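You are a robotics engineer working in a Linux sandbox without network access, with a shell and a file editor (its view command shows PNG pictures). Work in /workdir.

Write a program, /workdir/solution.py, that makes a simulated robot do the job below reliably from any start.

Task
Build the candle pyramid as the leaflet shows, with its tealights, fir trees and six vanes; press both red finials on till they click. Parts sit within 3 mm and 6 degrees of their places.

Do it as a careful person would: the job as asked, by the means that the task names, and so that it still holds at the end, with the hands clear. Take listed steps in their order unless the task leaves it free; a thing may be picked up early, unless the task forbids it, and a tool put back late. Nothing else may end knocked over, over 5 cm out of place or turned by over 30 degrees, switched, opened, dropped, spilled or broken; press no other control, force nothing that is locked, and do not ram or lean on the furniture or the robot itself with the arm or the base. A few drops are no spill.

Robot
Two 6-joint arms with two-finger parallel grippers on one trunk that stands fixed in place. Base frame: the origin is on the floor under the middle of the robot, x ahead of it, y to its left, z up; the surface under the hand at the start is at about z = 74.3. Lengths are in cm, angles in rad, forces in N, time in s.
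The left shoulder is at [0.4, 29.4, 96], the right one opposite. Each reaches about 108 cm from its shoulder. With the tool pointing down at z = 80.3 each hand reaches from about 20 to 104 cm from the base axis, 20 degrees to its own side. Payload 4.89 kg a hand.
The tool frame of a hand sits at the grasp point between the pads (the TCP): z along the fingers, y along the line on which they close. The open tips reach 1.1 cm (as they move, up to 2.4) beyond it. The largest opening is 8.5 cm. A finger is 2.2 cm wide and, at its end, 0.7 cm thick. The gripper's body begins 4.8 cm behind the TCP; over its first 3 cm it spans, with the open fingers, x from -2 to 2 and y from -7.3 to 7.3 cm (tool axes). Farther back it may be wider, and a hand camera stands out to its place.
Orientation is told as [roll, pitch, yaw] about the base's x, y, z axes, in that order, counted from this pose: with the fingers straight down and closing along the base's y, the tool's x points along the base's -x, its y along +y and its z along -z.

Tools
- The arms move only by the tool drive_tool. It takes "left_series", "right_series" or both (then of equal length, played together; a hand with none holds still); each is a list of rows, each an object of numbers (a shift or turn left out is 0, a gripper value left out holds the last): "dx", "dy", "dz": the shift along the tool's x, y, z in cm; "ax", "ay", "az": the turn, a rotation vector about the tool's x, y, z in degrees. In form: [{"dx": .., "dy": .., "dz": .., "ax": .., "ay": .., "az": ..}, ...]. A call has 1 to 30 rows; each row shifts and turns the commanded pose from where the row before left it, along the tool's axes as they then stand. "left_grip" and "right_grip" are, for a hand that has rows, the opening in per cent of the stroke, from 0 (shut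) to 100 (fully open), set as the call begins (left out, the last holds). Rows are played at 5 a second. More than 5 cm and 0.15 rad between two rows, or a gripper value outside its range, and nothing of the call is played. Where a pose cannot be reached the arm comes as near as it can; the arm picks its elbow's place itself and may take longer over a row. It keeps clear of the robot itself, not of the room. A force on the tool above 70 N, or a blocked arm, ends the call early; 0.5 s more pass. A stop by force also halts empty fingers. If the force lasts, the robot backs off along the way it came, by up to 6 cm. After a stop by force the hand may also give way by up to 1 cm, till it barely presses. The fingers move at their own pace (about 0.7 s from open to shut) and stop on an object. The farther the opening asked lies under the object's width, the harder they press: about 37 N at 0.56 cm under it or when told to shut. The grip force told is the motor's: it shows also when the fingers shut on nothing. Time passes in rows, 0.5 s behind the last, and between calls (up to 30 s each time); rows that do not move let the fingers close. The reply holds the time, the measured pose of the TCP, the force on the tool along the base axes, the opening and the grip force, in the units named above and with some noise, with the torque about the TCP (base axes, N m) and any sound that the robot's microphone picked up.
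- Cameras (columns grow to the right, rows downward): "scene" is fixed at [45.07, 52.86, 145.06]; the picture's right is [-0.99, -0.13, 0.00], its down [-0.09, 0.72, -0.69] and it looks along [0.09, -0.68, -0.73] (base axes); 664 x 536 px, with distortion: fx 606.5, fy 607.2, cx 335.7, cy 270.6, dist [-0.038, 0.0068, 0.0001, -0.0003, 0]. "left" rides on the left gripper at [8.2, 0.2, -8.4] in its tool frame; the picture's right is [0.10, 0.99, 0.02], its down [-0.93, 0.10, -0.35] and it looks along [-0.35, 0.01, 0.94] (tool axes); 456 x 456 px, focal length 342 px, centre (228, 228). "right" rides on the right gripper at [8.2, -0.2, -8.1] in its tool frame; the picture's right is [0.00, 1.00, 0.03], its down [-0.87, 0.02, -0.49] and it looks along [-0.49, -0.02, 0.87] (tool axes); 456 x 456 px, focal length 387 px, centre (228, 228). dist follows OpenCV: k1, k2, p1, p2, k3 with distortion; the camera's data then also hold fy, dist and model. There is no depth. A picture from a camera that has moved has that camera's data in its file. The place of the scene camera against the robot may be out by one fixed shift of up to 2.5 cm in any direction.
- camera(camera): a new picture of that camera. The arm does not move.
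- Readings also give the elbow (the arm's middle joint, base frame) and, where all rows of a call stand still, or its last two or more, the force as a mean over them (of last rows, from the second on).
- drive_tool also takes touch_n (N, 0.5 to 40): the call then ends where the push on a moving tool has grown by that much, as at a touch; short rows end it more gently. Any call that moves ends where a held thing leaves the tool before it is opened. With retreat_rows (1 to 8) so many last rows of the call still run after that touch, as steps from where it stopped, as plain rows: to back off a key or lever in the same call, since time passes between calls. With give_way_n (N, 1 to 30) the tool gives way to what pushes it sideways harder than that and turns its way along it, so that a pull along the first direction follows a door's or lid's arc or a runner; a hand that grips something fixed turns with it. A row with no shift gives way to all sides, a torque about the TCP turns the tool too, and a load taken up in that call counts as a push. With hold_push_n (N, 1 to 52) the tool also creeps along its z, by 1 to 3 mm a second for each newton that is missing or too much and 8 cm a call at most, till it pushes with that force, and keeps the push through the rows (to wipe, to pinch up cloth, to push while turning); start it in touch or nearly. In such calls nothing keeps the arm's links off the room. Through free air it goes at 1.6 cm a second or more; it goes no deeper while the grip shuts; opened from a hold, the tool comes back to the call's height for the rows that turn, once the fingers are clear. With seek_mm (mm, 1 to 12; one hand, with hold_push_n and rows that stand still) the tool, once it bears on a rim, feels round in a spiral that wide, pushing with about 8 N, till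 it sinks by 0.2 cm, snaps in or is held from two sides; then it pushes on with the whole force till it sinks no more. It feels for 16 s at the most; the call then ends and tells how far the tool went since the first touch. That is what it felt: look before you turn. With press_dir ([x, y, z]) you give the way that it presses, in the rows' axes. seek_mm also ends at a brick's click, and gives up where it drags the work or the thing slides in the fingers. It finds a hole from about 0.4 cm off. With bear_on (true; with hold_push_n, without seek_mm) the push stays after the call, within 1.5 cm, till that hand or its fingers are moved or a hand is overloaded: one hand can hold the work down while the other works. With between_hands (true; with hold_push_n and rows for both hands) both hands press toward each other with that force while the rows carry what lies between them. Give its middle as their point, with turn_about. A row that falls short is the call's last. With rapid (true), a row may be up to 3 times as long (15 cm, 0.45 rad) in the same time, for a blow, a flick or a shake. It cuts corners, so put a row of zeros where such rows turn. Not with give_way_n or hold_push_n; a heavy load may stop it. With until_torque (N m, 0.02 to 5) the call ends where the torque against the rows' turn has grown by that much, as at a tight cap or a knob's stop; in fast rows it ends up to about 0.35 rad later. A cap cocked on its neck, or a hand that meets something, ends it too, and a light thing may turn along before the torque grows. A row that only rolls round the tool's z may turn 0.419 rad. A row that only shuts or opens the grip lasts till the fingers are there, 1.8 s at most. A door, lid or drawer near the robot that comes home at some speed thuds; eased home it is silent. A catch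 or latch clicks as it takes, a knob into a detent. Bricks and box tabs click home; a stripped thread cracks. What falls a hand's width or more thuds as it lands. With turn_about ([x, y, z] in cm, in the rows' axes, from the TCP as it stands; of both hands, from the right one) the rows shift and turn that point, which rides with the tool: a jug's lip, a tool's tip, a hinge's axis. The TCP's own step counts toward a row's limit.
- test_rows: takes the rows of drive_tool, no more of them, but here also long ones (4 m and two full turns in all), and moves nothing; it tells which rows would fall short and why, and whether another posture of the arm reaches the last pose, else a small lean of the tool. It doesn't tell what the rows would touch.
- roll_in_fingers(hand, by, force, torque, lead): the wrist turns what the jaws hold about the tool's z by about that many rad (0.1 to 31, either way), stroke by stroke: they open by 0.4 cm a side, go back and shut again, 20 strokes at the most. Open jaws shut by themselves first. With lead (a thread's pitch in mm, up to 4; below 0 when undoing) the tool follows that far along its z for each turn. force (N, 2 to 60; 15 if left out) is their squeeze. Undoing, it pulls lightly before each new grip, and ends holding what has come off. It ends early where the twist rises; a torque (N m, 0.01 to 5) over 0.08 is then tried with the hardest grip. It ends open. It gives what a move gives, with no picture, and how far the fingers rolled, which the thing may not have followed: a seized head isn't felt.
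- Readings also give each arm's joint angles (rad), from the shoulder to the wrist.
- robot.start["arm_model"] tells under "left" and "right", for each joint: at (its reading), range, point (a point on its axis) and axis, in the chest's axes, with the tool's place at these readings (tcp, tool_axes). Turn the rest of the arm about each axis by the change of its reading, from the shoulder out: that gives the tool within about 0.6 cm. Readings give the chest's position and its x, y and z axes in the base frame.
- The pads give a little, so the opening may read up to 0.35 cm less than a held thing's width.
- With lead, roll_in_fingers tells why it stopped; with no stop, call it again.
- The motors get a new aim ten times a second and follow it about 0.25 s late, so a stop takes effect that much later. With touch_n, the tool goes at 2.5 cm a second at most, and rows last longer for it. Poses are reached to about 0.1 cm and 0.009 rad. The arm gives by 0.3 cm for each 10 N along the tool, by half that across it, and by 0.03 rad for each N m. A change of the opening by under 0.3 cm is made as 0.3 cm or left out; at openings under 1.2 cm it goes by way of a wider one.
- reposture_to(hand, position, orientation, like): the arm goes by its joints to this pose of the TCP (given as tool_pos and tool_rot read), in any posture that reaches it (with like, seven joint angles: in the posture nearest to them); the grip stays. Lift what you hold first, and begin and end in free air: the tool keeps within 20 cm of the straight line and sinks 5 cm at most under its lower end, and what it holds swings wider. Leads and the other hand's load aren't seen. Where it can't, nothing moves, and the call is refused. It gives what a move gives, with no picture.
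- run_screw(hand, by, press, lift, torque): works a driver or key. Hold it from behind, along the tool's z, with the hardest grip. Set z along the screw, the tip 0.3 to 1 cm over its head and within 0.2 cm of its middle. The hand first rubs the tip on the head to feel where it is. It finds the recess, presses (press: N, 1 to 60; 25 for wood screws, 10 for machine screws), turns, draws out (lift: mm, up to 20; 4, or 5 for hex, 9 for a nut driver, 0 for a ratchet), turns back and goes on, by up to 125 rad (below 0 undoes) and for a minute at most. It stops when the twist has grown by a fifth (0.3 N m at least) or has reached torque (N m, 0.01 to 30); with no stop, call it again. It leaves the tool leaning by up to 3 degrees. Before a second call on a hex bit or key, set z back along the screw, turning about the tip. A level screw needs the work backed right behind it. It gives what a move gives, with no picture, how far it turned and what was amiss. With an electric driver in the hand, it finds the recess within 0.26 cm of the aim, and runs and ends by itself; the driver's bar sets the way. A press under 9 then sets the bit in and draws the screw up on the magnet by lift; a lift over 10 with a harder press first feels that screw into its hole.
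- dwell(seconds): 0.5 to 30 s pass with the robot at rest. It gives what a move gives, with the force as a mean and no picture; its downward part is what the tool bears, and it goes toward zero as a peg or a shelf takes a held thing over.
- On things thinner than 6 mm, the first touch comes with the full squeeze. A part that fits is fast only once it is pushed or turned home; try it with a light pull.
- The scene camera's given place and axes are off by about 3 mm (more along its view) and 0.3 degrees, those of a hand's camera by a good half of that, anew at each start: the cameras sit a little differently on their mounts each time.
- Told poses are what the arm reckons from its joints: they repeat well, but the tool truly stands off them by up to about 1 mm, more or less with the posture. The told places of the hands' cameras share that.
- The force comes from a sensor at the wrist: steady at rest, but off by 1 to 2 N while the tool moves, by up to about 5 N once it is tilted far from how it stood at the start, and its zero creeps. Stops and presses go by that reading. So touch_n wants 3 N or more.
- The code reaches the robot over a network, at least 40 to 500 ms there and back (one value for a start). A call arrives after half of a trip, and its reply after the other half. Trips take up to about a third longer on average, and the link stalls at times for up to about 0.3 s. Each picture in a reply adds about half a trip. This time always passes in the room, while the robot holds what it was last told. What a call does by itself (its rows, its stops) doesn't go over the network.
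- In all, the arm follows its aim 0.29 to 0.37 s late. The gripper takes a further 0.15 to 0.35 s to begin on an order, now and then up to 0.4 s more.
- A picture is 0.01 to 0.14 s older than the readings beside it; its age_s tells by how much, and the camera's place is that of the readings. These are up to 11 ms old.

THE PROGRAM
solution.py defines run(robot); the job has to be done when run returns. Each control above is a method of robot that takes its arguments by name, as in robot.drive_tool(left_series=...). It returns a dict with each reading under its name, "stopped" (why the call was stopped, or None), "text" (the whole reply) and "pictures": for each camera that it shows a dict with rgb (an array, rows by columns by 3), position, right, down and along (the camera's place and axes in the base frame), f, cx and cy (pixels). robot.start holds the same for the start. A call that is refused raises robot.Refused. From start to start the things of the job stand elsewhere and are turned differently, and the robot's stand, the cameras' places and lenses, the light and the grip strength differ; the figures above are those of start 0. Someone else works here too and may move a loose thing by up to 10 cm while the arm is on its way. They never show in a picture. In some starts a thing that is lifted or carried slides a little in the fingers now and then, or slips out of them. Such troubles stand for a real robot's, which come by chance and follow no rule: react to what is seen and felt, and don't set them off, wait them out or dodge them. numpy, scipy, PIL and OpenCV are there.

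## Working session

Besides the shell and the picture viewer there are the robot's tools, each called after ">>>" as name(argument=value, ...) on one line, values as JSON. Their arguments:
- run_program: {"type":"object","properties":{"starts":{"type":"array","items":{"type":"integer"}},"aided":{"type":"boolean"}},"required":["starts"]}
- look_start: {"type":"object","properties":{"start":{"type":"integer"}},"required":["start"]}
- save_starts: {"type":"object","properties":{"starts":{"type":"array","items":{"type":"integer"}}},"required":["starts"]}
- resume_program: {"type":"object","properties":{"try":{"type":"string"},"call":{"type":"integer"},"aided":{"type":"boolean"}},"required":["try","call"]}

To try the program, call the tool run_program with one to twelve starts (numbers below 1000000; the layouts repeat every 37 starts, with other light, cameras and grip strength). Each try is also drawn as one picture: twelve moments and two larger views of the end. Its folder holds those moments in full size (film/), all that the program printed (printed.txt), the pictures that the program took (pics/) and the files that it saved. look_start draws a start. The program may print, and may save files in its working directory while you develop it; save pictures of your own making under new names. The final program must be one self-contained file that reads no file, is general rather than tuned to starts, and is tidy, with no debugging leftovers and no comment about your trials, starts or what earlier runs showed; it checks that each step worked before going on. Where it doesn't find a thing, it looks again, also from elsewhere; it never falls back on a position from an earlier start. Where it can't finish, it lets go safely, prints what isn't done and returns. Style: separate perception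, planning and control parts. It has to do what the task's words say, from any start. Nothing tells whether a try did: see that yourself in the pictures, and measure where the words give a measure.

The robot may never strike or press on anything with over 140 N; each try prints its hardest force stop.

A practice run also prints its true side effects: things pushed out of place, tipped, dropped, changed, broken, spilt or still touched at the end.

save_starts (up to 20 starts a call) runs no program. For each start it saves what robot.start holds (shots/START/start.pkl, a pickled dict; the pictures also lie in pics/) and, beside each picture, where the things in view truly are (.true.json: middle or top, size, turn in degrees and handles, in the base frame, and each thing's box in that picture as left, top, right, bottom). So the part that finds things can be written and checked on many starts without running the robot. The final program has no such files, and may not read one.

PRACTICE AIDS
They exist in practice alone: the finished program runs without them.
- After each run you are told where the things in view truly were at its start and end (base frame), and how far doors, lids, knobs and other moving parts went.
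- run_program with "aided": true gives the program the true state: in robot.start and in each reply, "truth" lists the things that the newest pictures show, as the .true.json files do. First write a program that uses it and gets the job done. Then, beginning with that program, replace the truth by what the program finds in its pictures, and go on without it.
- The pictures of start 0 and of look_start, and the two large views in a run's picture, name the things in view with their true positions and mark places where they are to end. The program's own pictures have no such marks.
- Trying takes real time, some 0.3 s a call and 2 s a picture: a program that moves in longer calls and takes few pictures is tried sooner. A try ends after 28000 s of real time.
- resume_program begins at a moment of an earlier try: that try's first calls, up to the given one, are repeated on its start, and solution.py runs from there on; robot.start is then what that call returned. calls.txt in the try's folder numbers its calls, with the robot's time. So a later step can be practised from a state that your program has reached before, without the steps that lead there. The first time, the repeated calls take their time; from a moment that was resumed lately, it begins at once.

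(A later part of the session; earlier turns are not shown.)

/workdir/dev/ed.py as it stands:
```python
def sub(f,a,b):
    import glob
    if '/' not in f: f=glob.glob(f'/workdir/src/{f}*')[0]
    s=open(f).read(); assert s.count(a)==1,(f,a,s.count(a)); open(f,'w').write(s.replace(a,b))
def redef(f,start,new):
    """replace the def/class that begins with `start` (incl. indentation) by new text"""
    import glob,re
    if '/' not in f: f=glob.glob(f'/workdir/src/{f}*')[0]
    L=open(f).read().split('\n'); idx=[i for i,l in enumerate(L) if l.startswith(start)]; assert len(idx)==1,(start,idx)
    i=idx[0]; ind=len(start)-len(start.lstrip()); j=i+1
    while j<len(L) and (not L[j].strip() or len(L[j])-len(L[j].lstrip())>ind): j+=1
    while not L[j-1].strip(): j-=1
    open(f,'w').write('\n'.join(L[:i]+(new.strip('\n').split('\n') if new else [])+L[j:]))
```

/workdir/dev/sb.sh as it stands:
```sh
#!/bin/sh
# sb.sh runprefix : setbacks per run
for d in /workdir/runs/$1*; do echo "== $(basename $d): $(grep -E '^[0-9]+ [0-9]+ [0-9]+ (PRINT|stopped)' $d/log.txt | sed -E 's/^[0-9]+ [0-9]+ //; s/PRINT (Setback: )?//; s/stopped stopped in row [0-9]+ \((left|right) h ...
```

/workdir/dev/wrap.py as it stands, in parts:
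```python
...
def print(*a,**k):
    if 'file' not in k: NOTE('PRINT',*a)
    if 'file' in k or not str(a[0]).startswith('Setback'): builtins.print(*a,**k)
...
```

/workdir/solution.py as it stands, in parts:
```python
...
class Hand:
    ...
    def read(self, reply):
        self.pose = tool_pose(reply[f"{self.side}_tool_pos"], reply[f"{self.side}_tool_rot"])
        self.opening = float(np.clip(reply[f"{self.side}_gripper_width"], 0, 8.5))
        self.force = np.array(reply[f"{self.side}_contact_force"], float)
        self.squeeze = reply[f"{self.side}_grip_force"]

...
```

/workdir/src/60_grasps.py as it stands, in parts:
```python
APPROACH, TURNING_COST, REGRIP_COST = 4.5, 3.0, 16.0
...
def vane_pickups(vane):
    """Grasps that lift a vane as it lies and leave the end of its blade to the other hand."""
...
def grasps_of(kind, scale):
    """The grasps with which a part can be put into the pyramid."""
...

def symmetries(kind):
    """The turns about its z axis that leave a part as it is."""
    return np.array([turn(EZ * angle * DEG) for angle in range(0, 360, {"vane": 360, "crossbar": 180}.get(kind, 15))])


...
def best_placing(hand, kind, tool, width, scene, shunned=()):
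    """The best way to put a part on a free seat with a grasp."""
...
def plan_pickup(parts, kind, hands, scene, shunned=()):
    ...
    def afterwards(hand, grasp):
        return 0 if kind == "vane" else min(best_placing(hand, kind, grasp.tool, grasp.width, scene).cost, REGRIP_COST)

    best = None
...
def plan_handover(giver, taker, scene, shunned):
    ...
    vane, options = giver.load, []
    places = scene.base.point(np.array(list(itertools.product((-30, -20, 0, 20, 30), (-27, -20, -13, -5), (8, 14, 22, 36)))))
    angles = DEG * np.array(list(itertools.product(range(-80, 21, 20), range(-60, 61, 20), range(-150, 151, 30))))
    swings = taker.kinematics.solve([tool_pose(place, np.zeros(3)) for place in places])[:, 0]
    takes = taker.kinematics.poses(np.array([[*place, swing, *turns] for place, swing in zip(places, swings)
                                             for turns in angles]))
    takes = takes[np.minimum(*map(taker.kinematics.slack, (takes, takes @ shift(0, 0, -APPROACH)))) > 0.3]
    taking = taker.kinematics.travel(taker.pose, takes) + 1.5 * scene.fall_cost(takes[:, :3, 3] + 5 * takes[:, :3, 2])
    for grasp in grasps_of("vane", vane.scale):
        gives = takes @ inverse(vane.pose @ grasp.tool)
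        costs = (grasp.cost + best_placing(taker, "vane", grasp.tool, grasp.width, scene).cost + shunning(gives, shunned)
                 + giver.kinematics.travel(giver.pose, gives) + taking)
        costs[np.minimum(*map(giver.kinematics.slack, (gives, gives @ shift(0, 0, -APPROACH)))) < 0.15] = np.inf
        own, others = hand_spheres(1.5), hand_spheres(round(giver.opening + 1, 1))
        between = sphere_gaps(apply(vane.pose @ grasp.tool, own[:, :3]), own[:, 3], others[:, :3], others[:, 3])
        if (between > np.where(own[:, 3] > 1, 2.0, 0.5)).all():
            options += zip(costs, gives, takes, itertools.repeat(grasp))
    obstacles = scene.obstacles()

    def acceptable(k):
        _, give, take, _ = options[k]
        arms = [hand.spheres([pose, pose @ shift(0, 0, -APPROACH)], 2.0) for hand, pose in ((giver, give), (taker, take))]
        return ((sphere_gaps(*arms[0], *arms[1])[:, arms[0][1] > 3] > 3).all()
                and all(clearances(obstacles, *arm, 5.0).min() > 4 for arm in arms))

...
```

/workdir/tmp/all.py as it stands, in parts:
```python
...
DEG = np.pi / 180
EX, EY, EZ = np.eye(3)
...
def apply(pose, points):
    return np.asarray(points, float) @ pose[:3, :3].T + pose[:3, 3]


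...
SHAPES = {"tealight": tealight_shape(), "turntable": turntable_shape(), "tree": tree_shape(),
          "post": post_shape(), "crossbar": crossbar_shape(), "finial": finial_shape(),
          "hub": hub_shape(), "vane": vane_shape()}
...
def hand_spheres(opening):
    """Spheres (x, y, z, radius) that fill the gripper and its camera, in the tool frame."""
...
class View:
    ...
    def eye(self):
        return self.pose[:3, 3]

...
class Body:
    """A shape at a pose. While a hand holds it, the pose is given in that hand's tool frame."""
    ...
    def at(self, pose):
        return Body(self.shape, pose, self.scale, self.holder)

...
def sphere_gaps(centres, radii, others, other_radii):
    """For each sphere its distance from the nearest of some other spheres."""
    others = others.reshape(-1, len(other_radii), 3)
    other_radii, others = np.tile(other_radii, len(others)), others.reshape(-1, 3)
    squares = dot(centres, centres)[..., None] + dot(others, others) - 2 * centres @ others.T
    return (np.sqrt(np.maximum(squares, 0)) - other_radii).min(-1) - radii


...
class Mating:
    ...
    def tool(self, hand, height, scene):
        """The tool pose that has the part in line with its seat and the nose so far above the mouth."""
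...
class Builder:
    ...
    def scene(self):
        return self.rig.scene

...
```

>>> run_program(starts=[26,27,28,3,4,12])

```text
start 26: the program ran to its end; ended at 2225 s after 960 calls; force stops 0; side effects: none; picture: runs/027_start26/film.png
truly, at the start (base frame, cm): red tealight middle [50.6, 6.1, 75.1], turned 88.0 degrees; red tealight middle [52.4, -1.6, 75.1], turned -25.0 degrees; red tealight middle [50.8, -7.4, 75.1], turned -98.0 degrees; red tealight middle [50.8, -14.6, 75.1], turned -9.0 degrees; turntable with spindle middle [70.1, 13.2, 84.4], turned -97.0 degrees; green fir tree middle [56.8, 10.2, 77.4], turned 170.0 degrees; green fir tree middle [59.2, 13.7, 77.4], turned -166.0 degrees; green fir tree middle [65.8, 28.4, 77.4], turned -112.0 degrees; turned post middle [68.6, 22.6, 82.0], turned -30.0 degrees; turned post middle [70.5, 29.9, 82.0], turned 50.0 degrees; brown crossbar middle [44.1, -7.3, 75.7], turned -92.0 degrees; slotted vane hub middle [68.4, -36.9, 76.3], turned -64.0 degrees; wooden vane middle [39.6, -23.1, 74.9], turned -13.0 degrees; wooden vane middle [44.2, -46.7, 74.3], turned -43.0 degrees; wooden vane middle [53.1, -26.3, 75.6], turned -112.0 degrees; wooden vane middle [47.0, -35.6, 75.2], turned -41.0 degrees
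truly, at the end (base frame, cm): red tealight middle [58.4, -12.1, 77.0], turned 58.0 degrees; red tealight middle [59.8, -0.4, 77.0], turned -80.0 degrees; red tealight middle [68.0, -13.2, 77.0], turned -140.0 degrees; red tealight middle [69.5, -1.5, 77.0], turned 1.0 degrees; turntable with spindle middle [63.9, -6.8, 85.2], turned -122.0 degrees; green fir tree middle [63.9, -9.5, 80.0], turned -154.0 degrees; green fir tree middle [66.3, -5.5, 80.0], turned 134.0 degrees; green fir tree middle [61.7, -5.4, 80.0], turned -157.0 degrees; turned post middle [65.0, 2.7, 82.6], turned -60.0 degrees; turned post middle [62.8, -16.2, 82.6], turned 21.0 degrees; brown crossbar middle [64.0, -6.8, 88.6], turned -97.0 degrees; slotted vane hub middle [64.0, -6.8, 94.9], turned 102.0 degrees; wooden vane middle [59.6, -10.8, 94.6], turned -138.0 degrees; wooden vane middle [58.4, -4.9, 94.6], turned 162.0 degrees; wooden vane middle [68.4, -2.9, 94.5], turned 42.0 degrees; wooden vane middle [65.2, -12.6, 94.5], turned -78.0 degrees
The pyramid is built.

start 27: the program ran to its end; ended at 1820 s after 959 calls; force stops 0; side effects: none; picture: runs/027_start27/film.png
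truly, at the start (base frame, cm): red tealight middle [35.6, 8.6, 74.8], turned 66.0 degrees; red tealight middle [34.3, 16.2, 74.8], turned -59.0 degrees; red tealight middle [22.9, -7.5, 74.4], turned -88.0 degrees; red tealight middle [24.1, 9.9, 74.4], turned -160.0 degrees; turntable with spindle middle [53.8, 17.2, 84.2], turned -93.0 degrees; green fir tree middle [36.7, -0.7, 77.1], turned -35.0 degrees; green fir tree middle [34.5, 21.0, 77.1], turned -37.0 degrees; green fir tree middle [60.7, 34.5, 77.1], turned 157.0 degrees; turned post middle [54.3, 25.9, 81.9], turned -71.0 degrees; turned post middle [54.6, 31.7, 81.9], turned 146.0 degrees; brown crossbar middle [29.8, -3.1, 75.3], turned 89.0 degrees; slotted vane hub middle [54.6, -32.9, 75.9], turned 102.0 degrees; wooden vane middle [24.6, -28.1, 74.3], turned 26.0 degrees; wooden vane middle [25.6, -41.0, 74.5], turned -163.0 degrees; wooden vane middle [36.5, -23.2, 75.7], turned -93.0 degrees; wooden vane middle [35.8, -35.4, 75.7], turned -93.0 degrees
truly, at the end (base frame, cm): red tealight middle [54.1, 2.3, 76.7], turned 100.0 degrees; red tealight middle [53.5, -9.8, 76.7], turned -37.0 degrees; red tealight middle [44.3, 2.9, 76.7], turned -110.0 degrees; red tealight middle [43.6, -9.2, 76.7], turned -142.0 degrees; turntable with spindle middle [48.8, -3.5, 85.1], turned -142.0 degrees; green fir tree middle [47.8, -6.0, 79.8], turned 3.0 degrees; green fir tree middle [51.5, -3.2, 79.8], turned 78.0 degrees; green fir tree middle [47.1, -1.4, 79.8], turned -176.0 degrees; turned post middle [49.3, 6.2, 82.3], turned -104.0 degrees; turned post middle [48.3, -13.1, 82.3], turned 91.0 degrees; brown crossbar middle [48.9, -3.5, 88.5], turned 87.0 degrees; slotted vane hub middle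 [48.8, -3.5, 94.9], turned -33.0 degrees; wooden vane middle [54.2, -0.7, 94.5], turned 27.0 degrees; wooden vane middle [43.8, -0.2, 94.5], turned 147.0 degrees; wooden vane middle [48.6, -9.5, 94.5], turned -93.0 degrees; wooden vane middle [49.1, 2.5, 94.5], turned 87.0 degrees
The pyramid is built.

start 28: the program ran to its end; ended at 2192 s after 1117 calls; force stops 0; side effects: none; picture: runs/027_start28/film.png
truly, at the start (base frame, cm): red tealight middle [46.0, -8.3, 75.1], turned 39.0 degrees; red tealight middle [43.4, -14.2, 75.1], turned 117.0 degrees; red tealight middle [34.9, -4.1, 74.7], turned 172.0 degrees; red tealight middle [43.9, -27.0, 75.1], turned -63.0 degrees; turntable with spindle middle [64.6, 1.4, 84.2], turned -99.0 degrees; green fir tree middle [49.8, -0.2, 77.3], turned -109.0 degrees; green fir tree middle [58.6, 5.7, 77.3], turned -23.0 degrees; green fir tree middle [66.4, 22.3, 76.5], turned 36.0 degrees; turned post middle [65.9, 9.7, 82.0], turned -99.0 degrees; turned post middle [66.8, 15.3, 82.0], turned -99.0 degrees; brown crossbar middle [38.5, -16.6, 75.6], turned 88.0 degrees; slotted vane hub middle [60.2, -47.0, 76.2], turned -62.0 degrees; wooden vane middle [37.6, -39.4, 75.0], turned 84.0 degrees; wooden vane middle [29.6, -50.4, 74.7], turned 165.0 degrees; wooden vane middle [43.9, -35.8, 76.0], turned -99.0 degrees; wooden vane middle [38.2, -54.4, 74.8], turned -103.0 degrees
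truly, at the end (base frame, cm): red tealight middle [52.1, -23.0, 77.0], turned -6.0 degrees; red tealight middle [61.7, -24.4, 77.0], turned 78.0 degrees; red tealight middle [54.0, -11.5, 77.0], turned -141.0 degrees; red tealight middle [63.4, -12.9, 77.0], turned -80.0 degrees; turntable with spindle middle [57.8, -18.0, 85.0], turned -129.0 degrees; green fir tree middle [57.4, -20.6, 79.9], turned -78.0 degrees; green fir tree middle [60.2, -17.1, 79.9], turned -137.0 degrees; green fir tree middle [55.8, -16.4, 79.9], turned -8.0 degrees; turned post middle [59.2, -8.7, 82.4], turned -142.0 degrees; turned post middle [56.3, -27.2, 82.4], turned -145.0 degrees; brown crossbar middle [57.8, -17.9, 88.4], turned 81.0 degrees; slotted vane hub middle [57.8, -18.0, 94.5], turned 96.0 degrees; wooden vane middle [62.5, -14.6, 94.1], turned 36.0 degrees; wooden vane middle [63.1, -20.3, 94.2], turned -24.0 degrees; wooden vane middle [58.5, -23.8, 94.2], turned -84.0 degrees; wooden vane middle [52.5, -15.7, 94.2], turned 156.0 degrees
The pyramid is built.

start 3: the program ran to its end; ended at 1977 s after 971 calls; force stops 0; side effects: none; picture: runs/027_start3/film.png
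truly, at the start (base frame, cm): red tealight middle [56.9, 4.7, 76.5], turned 9.0 degrees; red tealight middle [59.6, -4.7, 76.5], turned 16.0 degrees; red tealight middle [48.9, -15.0, 76.1], turned 87.0 degrees; red tealight middle [61.3, -14.3, 76.5], turned 42.0 degrees; turntable with spindle middle [71.6, 17.7, 85.6], turned -78.0 degrees; green fir tree middle [57.1, 14.4, 78.7], turned -64.0 degrees; green fir tree middle [60.4, 18.2, 78.8], turned -78.0 degrees; green fir tree middle [72.3, 35.0, 78.7], turned 18.0 degrees; turned post middle [69.9, 25.9, 83.3], turned -78.0 degrees; turned post middle [68.8, 31.5, 83.3], turned -78.0 degrees; brown crossbar middle [53.3, -6.2, 77.0], turned 109.0 degrees; slotted vane hub middle [86.4, -31.0, 77.6], turned -140.0 degrees; wooden vane middle [57.3, -26.1, 76.7], turned -27.0 degrees; wooden vane middle [73.5, -46.2, 75.9], turned -39.0 degrees; wooden vane middle [65.2, -24.4, 77.3], turned -78.0 degrees; wooden vane middle [67.5, -35.9, 77.3], turned -78.0 degrees
truly, at the end (base frame, cm): red tealight middle [68.5, -9.5, 78.3], turned -15.0 degrees; red tealight middle [66.1, 1.8, 78.3], turned 67.0 degrees; red tealight middle [77.9, -7.6, 78.3], turned 85.0 degrees; red tealight middle [75.6, 3.8, 78.3], turned 74.0 degrees; turntable with spindle middle [72.1, -2.9, 86.4], turned -107.0 degrees; green fir tree middle [69.6, -2.2, 81.3], turned -86.0 degrees; green fir tree middle [72.7, -5.5, 81.3], turned -18.0 degrees; green fir tree middle [74.0, -1.1, 81.3], turned -34.0 degrees; turned post middle [70.2, 6.4, 83.8], turned -114.0 degrees; turned post middle [74.0, -12.1, 83.8], turned -112.0 degrees; brown crossbar middle [72.1, -2.9, 89.8], turned 101.0 degrees; slotted vane hub middle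 [72.1, -2.9, 95.9], turned 38.0 degrees; wooden vane middle [76.7, 0.8, 95.6], turned 38.0 degrees; wooden vane middle [72.9, -8.6, 95.6], turned -82.0 degrees; wooden vane middle [71.2, 2.9, 95.6], turned 98.0 degrees; wooden vane middle [67.5, -6.5, 95.6], turned -142.0 degrees
The pyramid is built.

start 4: the program ran to its end; ended at 2042 s after 1045 calls; force stops 0; side effects: none; picture: runs/027_start4/film.png
truly, at the start (base frame, cm): red tealight middle [55.5, 15.4, 76.2], turned 157.0 degrees; red tealight middle [58.0, 0.6, 76.2], turned 108.0 degrees; red tealight middle [48.9, 12.2, 76.2], turned 14.0 degrees; red tealight middle [60.6, -15.1, 76.2], turned 55.0 degrees; turntable with spindle middle [72.3, 20.8, 85.4], turned -79.0 degrees; green fir tree middle [65.4, 16.7, 78.5], turned 178.0 degrees; green fir tree middle [55.3, 21.6, 78.5], turned 167.0 degrees; green fir tree middle [52.4, 35.1, 78.5], turned 19.0 degrees; turned post middle [69.6, 26.5, 83.0], turned -39.0 degrees; turned post middle [68.5, 36.9, 83.0], turned -24.0 degrees; brown crossbar middle [54.1, -1.8, 76.8], turned 97.0 degrees; slotted vane hub middle [82.8, -24.4, 77.4], turned -121.0 degrees; wooden vane middle [55.1, -25.9, 75.7], turned -167.0 degrees; wooden vane middle [60.4, -34.2, 77.1], turned -79.0 degrees; wooden vane middle [65.4, -21.3, 77.1], turned -79.0 degrees; wooden vane middle [66.8, -32.8, 76.1], turned -59.0 degrees
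truly, at the end (base frame, cm): red tealight middle [68.9, -6.5, 78.1], turned 123.0 degrees; red tealight middle [66.6, 5.1, 78.1], turned 49.0 degrees; red tealight middle [78.3, -4.6, 78.1], turned 8.0 degrees; red tealight middle [76.0, 6.8, 78.1], turned 80.0 degrees; turntable with spindle middle [72.4, 0.2, 86.2], turned -125.0 degrees; green fir tree middle [72.2, -2.4, 81.1], turned -153.0 degrees; green fir tree middle [74.8, 1.3, 81.1], turned 27.0 degrees; green fir tree middle [70.3, 1.7, 81.1], turned -61.0 degrees; turned post middle [70.6, 9.4, 83.6], turned -78.0 degrees; turned post middle [74.3, -9.1, 83.6], turned -66.0 degrees; brown crossbar middle [72.5, 0.2, 89.6], turned 101.0 degrees; slotted vane hub middle [72.5, 0.2, 95.7], turned 39.0 degrees; wooden vane middle [73.4, -5.6, 95.4], turned -81.0 degrees; wooden vane middle [67.9, -3.5, 95.4], turned -141.0 degrees; wooden vane middle [77.0, 3.9, 95.4], turned 39.0 degrees; wooden vane middle [67.0, 2.2, 95.4], turned 159.0 degrees
The pyramid is built.

start 12: the program ran to its end; ended at 1970 s after 939 calls; force stops 0; side effects: none; picture: runs/027_start12/film.png
truly, at the start (base frame, cm): red tealight middle [37.0, 11.5, 75.4], turned 134.0 degrees; red tealight middle [37.1, 4.8, 75.4], turned 7.0 degrees; red tealight middle [35.1, -5.7, 75.4], turned 87.0 degrees; red tealight middle [38.7, -11.7, 75.4], turned -147.0 degrees; turntable with spindle middle [35.1, 31.2, 84.6], turned 52.0 degrees; green fir tree middle [41.9, 14.2, 77.7], turned -74.0 degrees; green fir tree middle [45.9, 22.8, 77.7], turned 50.0 degrees; green fir tree middle [46.4, 35.7, 77.7], turned -51.0 degrees; turned post middle [54.0, 27.7, 82.4], turned -90.0 degrees; turned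 post middle [54.0, 33.4, 82.4], turned -90.0 degrees; brown crossbar middle [30.7, -1.5, 75.9], turned 90.0 degrees; slotted vane hub middle [60.5, -28.9, 76.6], turned 81.0 degrees; wooden vane middle [31.6, -22.6, 75.7], turned 92.0 degrees; wooden vane middle [25.7, -37.6, 74.6], turned -92.0 degrees; wooden vane middle [39.5, -21.4, 76.3], turned -90.0 degrees; wooden vane middle [37.4, -33.6, 75.7], turned 157.0 degrees
truly, at the end (base frame, cm): red tealight middle [55.3, -7.2, 77.3], turned 119.0 degrees; red tealight middle [45.7, -7.3, 77.3], turned -41.0 degrees; red tealight middle [45.5, 4.5, 77.3], turned 125.0 degrees; red tealight middle [55.3, 4.5, 77.3], turned -123.0 degrees; turntable with spindle middle [50.4, -1.4, 85.5], turned -61.0 degrees; green fir tree middle [52.7, -2.7, 80.3], turned 28.0 degrees; green fir tree middle [48.1, -2.7, 80.3], turned 28.0 degrees; green fir tree middle [50.5, 1.3, 80.3], turned 172.0 degrees; turned post middle [50.4, 8.1, 82.8], turned -134.0 degrees; turned post middle [50.6, -10.9, 82.8], turned -137.0 degrees; brown crossbar middle [50.5, -1.4, 88.9], turned 91.0 degrees; slotted vane hub middle [50.5, -1.4, 95.1], turned -27.0 degrees; wooden vane middle [55.4, 1.8, 94.7], turned 33.0 degrees; wooden vane middle [45.2, 1.3, 94.7], turned 153.0 degrees; wooden vane middle [50.7, -7.3, 94.8], turned -87.0 degrees; wooden vane middle [45.5, -4.5, 94.8], turned -147.0 degrees
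The pyramid is built.
```

```bash
cd /workdir; free -m | head -2; dev/sb.sh 027; for s in 28 4; do grep -B6 -m1 "no place to hand" runs/026_start$s/log.txt | grep -v route| cut -c1-150; grep -B14 -m1 "no place to hand" runs/026_start$s/log.txt | grep pickup; done; grep -B7 -A3 "not over its place" runs/026_start33/log.txt | grep -v route | cut -c1-190
```

```text
               total        used        free      shared  buff/cache   available
Mem:            3984         334        3669          13         209        3650
== 027_start12: 1970 The pyramid is built.|
== 027_start26: 2225 The pyramid is built.|
== 027_start27: 1820 The pyramid is built.|
== 027_start28: 1390 : the held thing left the tool 0.00 61.40|1390 a vane slipped out of the fingers.|1645 no place to hand the vane over.|1645 no place to hand the vane over.|1645 no place to hand the vane over.|1724 : the held thing left the tool 0.00 60.80|1724 a vane slipped out of the fingers.|1911 : the held thing left the tool 2.16 1.10|1924 the vane is not clearly seen.|1939 the vane is not clearly seen.|1953 the vane is not clearly seen.|2192 The pyramid is built.|
== 027_start3: 996 the finial needs another grip.|1977 The pyramid is built.|
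== 027_start4: 112 a tealight is no longer where it was.|226 a finial is no longer where it was.|580 a finial is no longer where it was.|925 the crossbar is not over its place.|947 the crossbar is not over its place.|2042 The pyramid is built.|
1916557 926 1806 pickup vane right 12.21 2.92 56.27 [39.64 -56.02 76.79]
1916866 929 1814 there vane 1.47 0.99 0.52
1917039 929 1814 checked
1926498 932 1821 gripped True 2.92 2.99 58.70 [-3.30 0.20 2.20]
1926732 934 1823 refit vane 0.56 [-0.15 -0.02 -0.05] [-0.35 0.11 0.29]
1933354 934 1823 PRINT Setback: no place to hand the vane over.
1916557 926 1806 pickup vane right 12.21 2.92 56.27 [39.64 -56.02 76.79]
1892422 928 1816 pickup vane right 11.96 2.93 52.36 [67.86 -33.85 78.39]
1892731 931 1822 there vane 1.46 0.98 0.65
1892904 931 1822 checked
1902363 934 1829 gripped False 2.93 2.93 44.50 [-1.40 1.20 3.50]
1902597 936 1832 refit vane 0.62 [0.00 -0.04 -0.02] [0.56 1.75 0.91]
1909219 936 1832 PRINT Setback: no place to hand the vane over.
1892422 928 1816 pickup vane right 11.96 2.93 52.36 [67.86 -33.85 78.39]
1101179 491 906 checked
1109541 494 912 gripped True 1.78 1.76 43.10 [-0.50 1.70 -0.90]
1109775 496 914 refit finial 0.46 [0.11 -0.03 0.01] [0.13 -9.42 -0.09]
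1116542 507 940 refit finial 0.46 [0.01 0.00 0.03] [0.83 8.97 -0.07] post 0.53 [0.01 -0.03 0.09] [0.03 0.11 1.50]
1125374 508 942 PRINT Setback: the finial is not over its place.
```

```bash
cd /workdir; grep -v "route\|there\|checked" runs/027_start28/log.txt | awk '($3>=1360 && $3<=1440)||($3>=1620 && $3<=1790)||($3>=1890&&$3<=2030)' | grep -v "miss\|felt\|state" | cut -c1-130; grep -v "route\|there\|checked" runs/027_start4/log.txt | awk '($3>=880 && $3<=1000)' | cut -c1-170
```

```text
1550270 706 1361 gripped False 0.23 0.29 69.30 [1.00 -1.80 -0.30]
1550504 709 1364 refit vane 0.49 [0.13 0.11 0.07] [1.22 0.66 -0.69]
1557175 711 1369 turning hub -45.00 9
1557355 716 1379 gripped False 1.64 1.69 55.60 [-1.20 -0.30 2.00]
1557589 720 1385 refit hub 0.40 [0.10 0.03 0.05] [-0.56 -1.22 -0.30]
1564260 722 1390 stopped stopped in row 9 (left hand): the held thing left the tool; the comman 0.00 61.40
1564376 722 1390 PRINT Setback: a vane slipped out of the fingers.
1564609 735 1406 vane [0.52]
1564774 735 1406 collected {}
1576327 741 1420 inspected vane 0.47 0.11 49.68
1583717 741 1420 pickup vane right 5.00 1.07 45.47 [33.14 -53.18 77.44]
1593677 747 1433 gripped False 1.07 1.12 55.70 [-3.20 0.90 1.60]
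1593911 749 1435 refit vane 0.52 [0.05 -0.00 -0.10] [-0.00 -0.43 0.14]
1802150 848 1627 inspected vane 0.61 0.11 38.16
1809540 848 1627 pickup vane right 10.62 2.50 51.63 [36.88 -38.93 77.47]
1819671 855 1643 gripped False 2.50 2.47 44.50 [0.50 0.50 1.70]
1819905 857 1645 refit vane 0.61 [-0.01 -0.07 0.04] [-0.67 0.82 0.73]
1826536 857 1645 PRINT Setback: no place to hand the vane over.
1826601 857 1645 PRINT Setback: no place to hand the vane over.
1826666 857 1645 PRINT Setback: no place to hand the vane over.
1826899 874 1679 vane [0.47 0.08 0.06 0.04]
1827088 874 1679 collected {}
1838642 880 1693 inspected vane 0.51 0.41 71.56
1846032 880 1693 pickup vane right 2.98 0.23 47.06 [60.80 -41.44 77.10]
1855817 887 1710 gripped False 0.23 0.29 70.10 [-1.30 0.60 4.50]
1856051 889 1712 refit vane 0.30 [0.35 -0.07 0.06] [-0.32 2.26 -3.82]
1862765 893 1724 stopped stopped in row 8 (right hand): the held thing left the tool; the comma 0.00 60.80
1862881 893 1724 PRINT Setback: a vane slipped out of the fingers.
1863075 904 1739 vane [0.49 0.13 0.13 0.05]
1863264 904 1739 collected {}
1874818 910 1750 inspected vane 0.51 0.10 89.17
1882208 910 1750 pickup vane right 4.38 0.23 28.98 [55.70 -36.49 77.56]
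1891993 916 1763 gripped False 0.23 0.29 70.40 [-2.10 1.00 2.00]
1892227 918 1765 refit vane 0.61 [0.27 -0.73 -0.32] [0.52 -2.18 4.55]
1898982 927 1790 refit vane 0.53 [-0.29 0.73 0.32] [-0.07 2.47 -4.65]
2014999 981 1897 gripped False 2.90 2.96 45.20 [-0.90 0.80 1.70]
2015233 983 1899 refit vane 0.08 [0.08 -0.03 -0.24] [11.88 -6.58 5.46]
2021897 986 1911 stopped stopped in row 9 (right hand): the held thing left the tool; the comma 2.16 1.10
2022095 994 1924 refit vane 0.04 [0.17 0.02 0.30] [0.35 16.42 -0.75]
2030569 994 1924 PRINT Setback: the vane is not clearly seen.
2030756 1003 1939 refit vane 0.03 [0.09 0.02 -0.30] [0.58 10.29 -1.08]
2039232 1003 1939 PRINT Setback: the vane is not clearly seen.
2039419 1012 1953 refit vane 0.04 [0.14 -0.02 -0.17] [0.41 11.76 0.17]
2047896 1012 1953 PRINT Setback: the vane is not clearly seen.
2048168 1031 1993 vane [0.44 0.12 0.12 0.09]
2048357 1031 1993 collected {}
2059912 1037 2006 inspected vane 0.44 0.16 83.08
2067304 1037 2006 pickup vane right 3.32 0.23 35.85 [48.41 -37.08 77.45]
2077246 1043 2020 gripped False 0.23 0.29 70.30 [-2.30 1.30 1.90]
2077480 1045 2022 refit vane 0.46 [0.03 -0.03 -0.03] [1.69 1.35 -2.65]
985285 466 883 inspected crossbar 0.62 0.38 1.01
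992688 466 883 pickup crossbar left 2.89 2.41 1.01 [54.48 -5.25 78.67]
1001714 472 897 gripped False 2.41 2.43 72.10 [0.10 0.10 0.60]
1001948 474 900 refit crossbar 0.62 [-0.04 -0.03 0.09] [-0.75 0.94 0.10]
1008760 486 922 refit crossbar 0.53 [-0.03 -0.11 -0.31] [-13.66 -1.10 -0.18] turntable 0.54 [-0.03 0.02 0.07] [-0.15 0.00 3.87]
1017598 487 925 PRINT Setback: the crossbar is not over its place.
1017792 498 945 refit crossbar 0.56 [-0.05 -0.01 0.22] [13.66 0.42 0.02] turntable 0.61 [0.01 0.03 -0.05] [0.03 0.24 -0.26]
1026630 499 947 PRINT Setback: the crossbar is not over its place.
1026824 510 968 refit crossbar 0.54 [-0.01 0.18 -0.02] [-0.27 -0.29 0.00] turntable 0.52 [0.03 0.02 -0.01] [-0.01 -0.29 -0.25]
1035662 511 971 miss [-0.05 -0.03 -0.05]
1035843 512 976 felt False 2.40 -0.00 [0.20 -0.20 -0.30]
1036159 520 986 refit crossbar 0.51 [-0.01 -0.05 -0.02] [0.53 0.05 -0.03] post 0.46 [-0.01 0.04 -0.02] [-0.11 -0.18 -2.31]
1044994 521 989 miss [-0.04 -0.02 -0.13]
1045175 522 991 felt False 0.93 -0.10 [0.10 -0.20 0.00]
```

```bash
cd /workdir; cat src/42_track.py; sed -n '110,269p' src/40_find.py
```

```text
ARM_PLAY = spread(0.04, 0.05)


def close_play(body):
    """How far a known body may be out. A held one can slide and swivel between the pads."""
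    if body.holder:
        return spread((0.3, 0.15, 0.3), (4, 7, 4))
    if body.kind == "base":
        return spread(0.15, (0.05, 0.05, 0.4))
    return spread(0.25, (2.5, 2.5, 8))


def slid(body):
    """A held part as it is believed to be, and as it may have slid or swivelled between the pads."""
    turns = [*np.eye(3) * 13 * DEG, EY * 28 * DEG]
    changes = [about(2 * EZ, turn(sign * vector)) for vector in turns for sign in (1, -1)]
    changes += [shift(length * axis) for axis in (EX, EZ) for length in (0.5, -0.5)]
    return variants(body) + [body.at(change @ body.pose) for change in changes]


def spin_of(rotor, riders, views, others):
    """The angle by which a rotor has turned, from the paint of the trees or vanes on it."""
    angles = np.arange(-180, 180, 2) * DEG
    poses = np.array([rotor.pose @ turn(EZ * angle) for angle in angles])
    score = -0.05 * abs(angles)
    for view in views:
        free = 1 - covered(view, [each for each in others if each.kind in ("tealight", "finial") or each.holder])
        for rider in riders:
            paint = GREEN if rider.kind == "tree" else RED
            marks = rider.point(rider.shape.skin[rider.shape.skin[:, 6] == paint, :3][::3])
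            pixels = view.project(carried(poses, local(rotor.pose, marks)))
            score += (view.shows(pixels) * sample(np.float32(free * (view.paint(paint) - 0.3)), pixels)).mean(1)
    return angles[score.argmax()]


def fit_together(bodies, views, others, bare=()):
    """Fits bodies that are known within a few millimetres; gives each with its rating.

    The bare ones are rotors that carry nothing and may have turned by any angle.
    """
    def fitted(guesses):
        return Fit([(guess, close_play(guess)) for guess in guesses], views, others, jitter=ARM_PLAY)

    def beside(body, group):
        return others + [each for each in group if each is not body]

    rough = fitted(bodies).run((6, 4), (3, 2, 1.5)).bodies
    fit = fitted([spun_onto_holes(guess, views, beside(guess, rough)) if body in bare else guess
                  for body, guess in zip(bodies, rough)]).run((2.5, 2, 1.5), (1.2, 1, 1))
    found = fit.bodies
    return [(body, fit.support(i) * paint_share(body, views, beside(body, found))[0]) for i, body in enumerate(found)]


def is_gone(body, view, others):
    """Whether a view clearly shows that the body is not where it was."""
    share, visible = paint_share(body, [view], others)
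    if visible < 0.3:
        return False
    support = Fit([(body, spread(0.1, 1))], [view], others).run((3, 2, 1.5, 1.2)).support()
    NOTE("there", body.kind, visible, share, support)
    return share * support < 0.1


def tipped(degrees, step):
    return [turn(EZ * yaw * DEG) @ turn(EY * degrees * DEG) for yaw in range(0, 360, step)]


# The ways in which each kind of part can rest, the usual ones first.
RESTS = {"crossbar": [tipped(0, 4)[:45]], "hub": [[np.eye(4)], tipped(140, 30)],
         "turntable": [[np.eye(4)], tipped(21, 30) + tipped(102, 12)], "post": [[np.eye(4)], tipped(90, 6)[:30]],
         "tealight": [[np.eye(4)]], "tree": [[np.eye(4)] + tipped(95, 20)],
         "finial": [[np.eye(4)] + tipped(90, 20)], "vane": [[np.eye(4)]]}
RED_LUMP = Shape([Lathe([(0, 0), (0.7, 0), (0.7, 1.2), (0, 1.2)], RED)])
HOLES = {"turntable": (TREE_HOLES, 120), "hub": ([apply(pose, x * EX) for pose in SLOTS for x in (-0.25, 0.25)], 60)}
WHOLE_TABLE = (-56, 56, -31, 21)
VANE_FLIP = about(BLADE[:3, 3], turn(EX * np.pi))


def blade_guesses(evidence, block, count=4):
    """Likely poses of a vane whose red block is at the given place, from the blade's outline."""
    x, side = np.tile(np.linspace(1.5, 6, 7), 2), np.repeat([1, -1], 7)
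    rim = np.vstack([np.c_[x, side * blade_half_width(x), 0 * x], [(6.85, 1.3, 0), (7.3, 0, 0), (6.85, -1.3, 0)]])
    out = unit(np.vstack([np.c_[0 * x - 0.24, side, 0 * x], [(1, 0.6, 0), EX, (1, -0.6, 0)]]))
    angles = np.array(list(itertools.product(range(0, 360, 4), range(-30, 25, 6), range(-90, 90, 15))))
    axes = evidence.base.pose[:3, :3] @ Rotation.from_euler("ZYX", angles, degrees=True).as_matrix()
    points = block + evidence.base.scale * np.array([[rim - 0.4 * out], [rim + 0.4 * out]]) @ axes.transpose(0, 2, 1)
    above = evidence.base.headroom(points[0]).min(1) > -0.4
    axes, points = axes[above], points[:, above]
    score = evidence.rims(np.tile(block, (len(axes), 1)), lambda eye, rows: points)
    guesses = []
    for _ in range(count):
        best = axes[score.argmax()]
        guesses.append(frame(block, best[:, 1], best[:, 2]) @ inverse(BLADE))
        score[(axes[:, :, 0] @ best[:, 0] > 0.975) & (abs(axes[:, :, 2] @ best[:, 2]) > 0.9)] = -np.inf
    return guesses


def standing_posts(evidence, count):
    """Likely poses of upright posts, from their two flanks."""
    feet = evidence.base.point(evidence.ground.reshape(-1, 3))
    heights = np.linspace(2, 13, 7)[:, None] * EZ

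    def flank(radii):
        return evidence.rims(feet, lambda eye, rows: np.array(
            [(feet[rows] + r * unit(cross(eye - feet[rows], EZ)))[:, None] + heights for r in radii]))

    score = np.minimum(flank((0.5, 1.25)), flank((-0.5, -1.25)))
    return [upright(feet[k]) for k in peaks(score.reshape(evidence.ground.shape[:2]), count)]


def spun_onto_holes(body, views, others):
    """The body turned about its axis, as little as need be, so that its holes lie on dark spots."""
    holes, period = HOLES[body.kind]
    angles = np.linspace(-0.5, 0.5, 61) * period * DEG
    poses = np.array([body.pose @ turn(EZ * angle) for angle in angles])
    darkness = -0.01 * abs(angles)
    for view in views:
        points = apply(body.parent(view), carried(poses, body.scale * np.array(holes))).reshape(-1, 3)
        pixels = view.project(points)
        seen = view.shows(pixels)
        for other in [body, *others, *view.fingers]:
            seen[seen] = ~other.hides(points[seen], view, -0.02 if other is body else 0.3)
        if seen.any():
            light = sample(cv2.GaussianBlur(view.channels[..., 0], (0, 0), 1), pixels)
            darkness += (seen * np.maximum(0.85 - light / np.median(light[seen]), 0)).reshape(len(poses), -1).sum(1)
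    return body.at(poses[darkness.argmax()])


def variants(body):
    """The poses that look much like this one."""
    kind = body.kind
    if kind == "vane":
        return [body, body.at(body.pose @ VANE_FLIP)]
    if body.holder:
        return [body]
    if kind == "tealight":
        leans = [turn(0.25 * heading(k * np.pi / 2)) for k in range(4)]
        return [body] + [body.at(about(body.point(0, 0, 1.5), lean) @ body.pose) for lean in leans]
    if kind in ("finial", "tree", "post") and tilt_of(body.pose) > 1:
        return [body, body.at(about(body.middle, turn(EZ * np.pi)) @ body.pose)]
    return [body]


def paint_share(body, views, others):
    """How much of the body's visible surface shows its paint, and how much of it is visible."""
    skin = body.shape.skin[body.shape.skin[:, 6] < FELT]
    skin = skin[::len(skin) // 250 + 1]
    total, weight = 0, 0.5
    for view in views:
        pose = body.parent(view) @ body.pose
        points = apply(pose, body.scale * skin[:, :3])
        facing, pixels = dot(unit(view.eye - points), skin[:, 3:6] @ pose[:3, :3].T), view.project(points)
        seen = (facing > 0.3) & view.shows(pixels)
        seen[seen] = ~body.hides(points[seen], view, -0.02)
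        for other in [*others, *view.fingers]:
            seen[seen] = ~other.hides(points[seen], view)
        for paint in np.unique(skin[seen, 6]).astype(int):
            rows = seen & (skin[:, 6] == paint)
            total += facing[rows] @ np.minimum(1.6 * sample(view.paint(paint), pixels[rows]), 1)
            weight += facing[rows].sum()
    return total / weight, 4 * weight / len(skin)


def resting_play(body):
    """How far a rough guess of a resting part may be out. What stands upright stands plumb."""
    if body.kind != "vane" and tilt_of(body.pose) < 0.06:
        return spread((0.6, 0.6, 0.3), (0.7, 0.7, 10))
    return spread(0.6, 15)


def best_fit(guesses, views, others, play=resting_play, ground=None, close=False):
    """The guess that fits the views best, and how well it does, from 0 to about 0.7."""
    first = guesses[0]
    middle = lambda view: apply(first.parent(view), first.middle)
    views = sorted((view for view in views if view.shows(view.project(middle(view)), -40)),
                   key=lambda view: norm(view.eye - middle(view)))[:5]
    if not views:
        return first, 0.0
    others = [other for other in others if any(other.near_line(first, view) for view in views)]

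    def fitted(guess, *stages):
        fit = Fit([(guess, play(guess))], views, others, ground=ground).run(*stages)
        return fit, fit.support() * paint_share(fit.bodies[0], views, others)[0]

    coarse = [(8, 6), (5, 4, 3)] if close else [(4, 3)]
    trials = [fitted(guess, *coarse, (2, 1.5, 1.2)) for guess in guesses]
    fit = trials[np.argmax([rating * (1 if k else 1.1) for k, (_, rating) in enumerate(trials)])][0]
    if first.kind in HOLES:
        fit = fitted(spun_onto_holes(fit.bodies[0], views, others), (2, 1.5))[0]
    body = fit.run((1.5, 1), (1, 1)).bodies[0]
    return body, fit.support() * paint_share(body, views, others)[0]


def seeds(kind, evidence, rotations, count):
    """For each likely place of a part, the poses that it may have there."""
    shape = SHAPES[kind]
    if kind == "vane":
        return [blade_guesses(evidence, pose[:3, 3]) for pose in evidence.sweep(probes_of(RED_LUMP), rotations, count)]
    if kind == "post" and len(rotations) == 1:
        return [[pose] for pose in standing_posts(evidence, count)]
    return [[pose @ shift(-evidence.base.scale * shape.middle)]
            for pose in evidence.sweep(probes_of(shape), rotations, count)]


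def find_parts(kind, count, views, base, known, area=WHOLE_TABLE):
    """Up to count parts of one kind, apart from the known things."""
    shape, found = SHAPES[kind], []
    evidence = Evidence(views, base, known, area)
    fixed = [base] + [Body(each, base.pose, base.scale) for each in BOARD[1:]]
    for rotations in RESTS[kind]:
        rated = [best_fit([each for pose in poses for each in variants(Body(shape, pose, base.scale))],
                          views, known + fixed, ground=base) for poses in seeds(kind, evidence, rotations, count + 3)]
        NOTE(kind, np.sort([r for _, r in rated])[::-1].round(2))
        for body, rating in sorted(rated, key=lambda pair: -pair[1]):
            points = body.point(shape.skin[:, :3])
            if (rating > 0.2 and len(found) < count
                    and all((other.distance(points) < 0.1).mean() < 0.15 for other in known + found)):
                found.append(body)
        if len(found) == count:
            break
    return found
```

```bash
cd /workdir/dev && cat > e.py <<'E'
from ed import *
sub('42','''    turns = [*np.eye(3) * 13 * DEG, EY * 28 * DEG]
''','''    turns = DEG * np.array([13 * EY, 28 * EY] + [13 * EX, 13 * EZ] * (body.kind != "crossbar"))
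''')
sub('60','''def symmetries(kind):''','''def free_grasps(vane, opening):
    """The grasps on the end of a held vane that keep clear of the hand that holds it."""
    taker, giver = hand_spheres(1.5), hand_spheres(round(opening + 1, 1))
    return [grasp for grasp in grasps_of("vane", vane.scale)
            if (sphere_gaps(apply(vane.pose @ grasp.tool, taker[:, :3]), taker[:, 3], giver[:, :3], giver[:, 3])
                > np.where(taker[:, 3] > 1, 2.0, 0.5)).all()]


def symmetries(kind):''')
sub('60','''    for grasp in grasps_of("vane", vane.scale):
        gives''','''    for grasp in free_grasps(vane, giver.opening):
        gives''')
sub('60','''        own, others = hand_spheres(1.5), hand_spheres(round(giver.opening + 1, 1))
        between = sphere_gaps(apply(vane.pose @ grasp.tool, own[:, :3]), own[:, 3], others[:, :3], others[:, 3])
        if (between > np.where(own[:, 3] > 1, 2.0, 0.5)).all():
            options += zip(''','''        options += zip(''')
sub('60','''        return 0 if kind == "vane" else min(best_placing(hand, kind, grasp.tool, grasp.width, scene).cost, REGRIP_COST)
''','''        if kind == "vane":
            return REGRIP_COST / 4 ** len(free_grasps(Body(SHAPES[kind], grasp.held, scene.base.scale), grasp.width))
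        return min(best_placing(hand, kind, grasp.tool, grasp.width, scene).cost, REGRIP_COST)
''')
E
python e.py; cat > t.py <<'E'
from D import *
import collections
v=Body(SHAPES['vane'],np.eye(4),1.); C=collections.defaultdict(list)
for g in vane_pickups(v):
    C[round(g.width,1),round(np.degrees(np.arcsin(g.tool[0,2]))/19)*19].append(len(free_grasps(v.at(g.held),g.width)))
for k in sorted(C): print(k,min(C[k]),max(C[k]))
E
python t.py
```

```text
(0.2, -38) 0 3
(0.2, -19) 1 4
(0.2, 0) 2 5
(0.2, 19) 3 5
(0.2, 38) 4 5
(1.1, -38) 0 3
(1.1, -19) 1 5
(1.1, 0) 5 5
(1.1, 19) 5 5
(1.1, 38) 5 5
(2.6, -38) 0 0
(2.6, -19) 0 4
(2.6, 0) 5 5
(2.6, 19) 5 5
(2.6, 38) 5 5
(3.0, -38) 0 0
(3.0, -19) 0 3
(3.0, 0) 5 5
(3.0, 19) 5 5
(3.0, 38) 5 5
```

```bash
cd /workdir/dev && cat > e.py <<'E'
from ed import *
sub('60','''            return REGRIP_COST / 4 ** len(free_grasps(Body(SHAPES[kind], grasp.held, scene.base.scale), grasp.width))
''','''            choices = free_grasps(Body(SHAPES[kind], grasp.held, scene.base.scale), grasp.width)
            return REGRIP_COST / (1 + len(choices)) ** 2
''')
E
python e.py; cat build.py; cat > lint.py <<'E'
import ast,re,collections
s=open('/workdir/solution.py').read(); t=ast.parse(s); W=collections.Counter(re.findall(r'\w+',s))
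names=set()
for n in ast.walk(t):
    if isinstance(n,(ast.FunctionDef,ast.ClassDef)): names.add(n.name)
    if isinstance(n,ast.Name) and isinstance(n.ctx,ast.Store): names.add(n.id)
    if isinstance(n,ast.Attribute) and isinstance(n.ctx,ast.Store): names.add(n.attr)
    if isinstance(n,ast.alias): names.add(n.asname or n.name)
print('once:',[n for n in names if W[n]==1])
for f in ast.walk(t):
    if isinstance(f,ast.FunctionDef):
        st={n.id for n in ast.walk(f) if isinstance(n,ast.Name) and isinstance(n.ctx,ast.Store)}|{a.arg for a in f.args.args}; ld={n.id for n in ast.walk(f) if isinstance(n,ast.Name) and isinstance(n.ctx,ast.Load)}
        u=st-ld-{'_','self'}
        if u: print('unused',f.name,u)
L=s.split('\n')
for i,l in enumerate(L):
    if len(l)>120: print(len(l),l.strip())
print(len(L),'lines; triple blanks',s.count('\n\n\n\n'))
E
cd ..; python dev/build.py final; python dev/lint.py
```

```text
"""build.py [final] [stop=N] [resume=runfolder:k]  (k = index of 'state' line)"""
import glob,sys,base64,re
src=''.join(open(f).read() for f in sorted(glob.glob('/workdir/src/*.py'))); A=dict((a.split('=')+[1])[:2] for a in sys.argv[1:])
src=re.sub(r'\n{4,}','\n\n\n',src)
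if 'final' in A: src=''.join(l for l in src.splitlines(True) if not l.lstrip().startswith('NOTE('))
else:
    state=''
    if 'resume' in A:
        d,k=A['resume'].split(':'); L=[l.split() for l in open(f'/workdir/runs/{d}/log.txt') if re.match(r'\d+ \d+ \d+ ',l)]; i=[j for j,l in enumerate(L) if l[3]=='state'][int(k)]
        state=base64.b64encode(open(f'/workdir/runs/{d}/log.pkl','rb').read()[int(L[i][0]):int(L[i+1][0])]).decode(); print('resume at call',int(L[i][1])+len(open(f'/workdir/runs/{d}/calls.txt').readlines())-int(L[-1][1]))
    src+=open('/workdir/dev/wrap.py').read()+f'_STOP={A.get("stop",0)}\n_STATE="{state}"\n'
open('/workdir/solution.py','w').write(src)
once: ['field', 'at_height', '__getitem__', 'yaw_of']
unused flanks {'spacing'}
128 return [self.part.at(self.pose @ shift(0, 0, height) @ turn(EZ * angle * DEG)) for height in heights for angle in turns]
121 yield paced(hand.pose, poses, clearances(scene.things(), hand.spheres(poses, opening)[0], radii, 5.0).min(1))
122 return pinches(scale * blade[:3, 3] + depth * approach, blade[:3, 2], approach, 0.24 * scale, cost, gap, BLADE[:3, 2])
121 grasps += pinches(apply(blade, [-1.1, 0, -face * (depth + abs(twist) / 45)]), blade[:3, 1], -face * blade[:3, 2],
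123 stages = np.array([tools, tools @ shift(0, 0, -1.5), tools @ shift(0, 0, -APPROACH), shift(0, 0, lift) @ tools, tools])
125 costs[reached] = np.where((np.minimum(room, floor) > 0.03) & (elbow_room > 6), posture + 8 * (1 - room) ** 3, np.inf)
123 pickups(part, hands, vane_pickups(part) if kind == "vane" else grasps_of(kind, part.scale), scene, shunned)]
125 places = scene.base.point(np.array(list(itertools.product((-30, -20, 0, 20, 30), (-27, -20, -13, -5), (8, 14, 22, 36)))))
121 costs = (grasp.cost + best_placing(taker, "vane", grasp.tool, grasp.width, scene).cost + shunning(gives, shunned)
122 arms = [hand.spheres([pose, pose @ shift(0, 0, -APPROACH)], 2.0) for hand, pose in ((giver, give), (taker, take))]
121 costs += 10 * (1 - clearances(scene.things(), carried(tools, part.point(part.shape.skin[::9, :3])), 0.0, 1.0).min(1))
125 return [self.rig.look(hand, target, 38, toward(wanted)) for wanted in ((-0.4, 0.5, 1), (0.1, 0, 1), (-0.4, -0.5, 1))]
2669 lines; triple blanks 0
```

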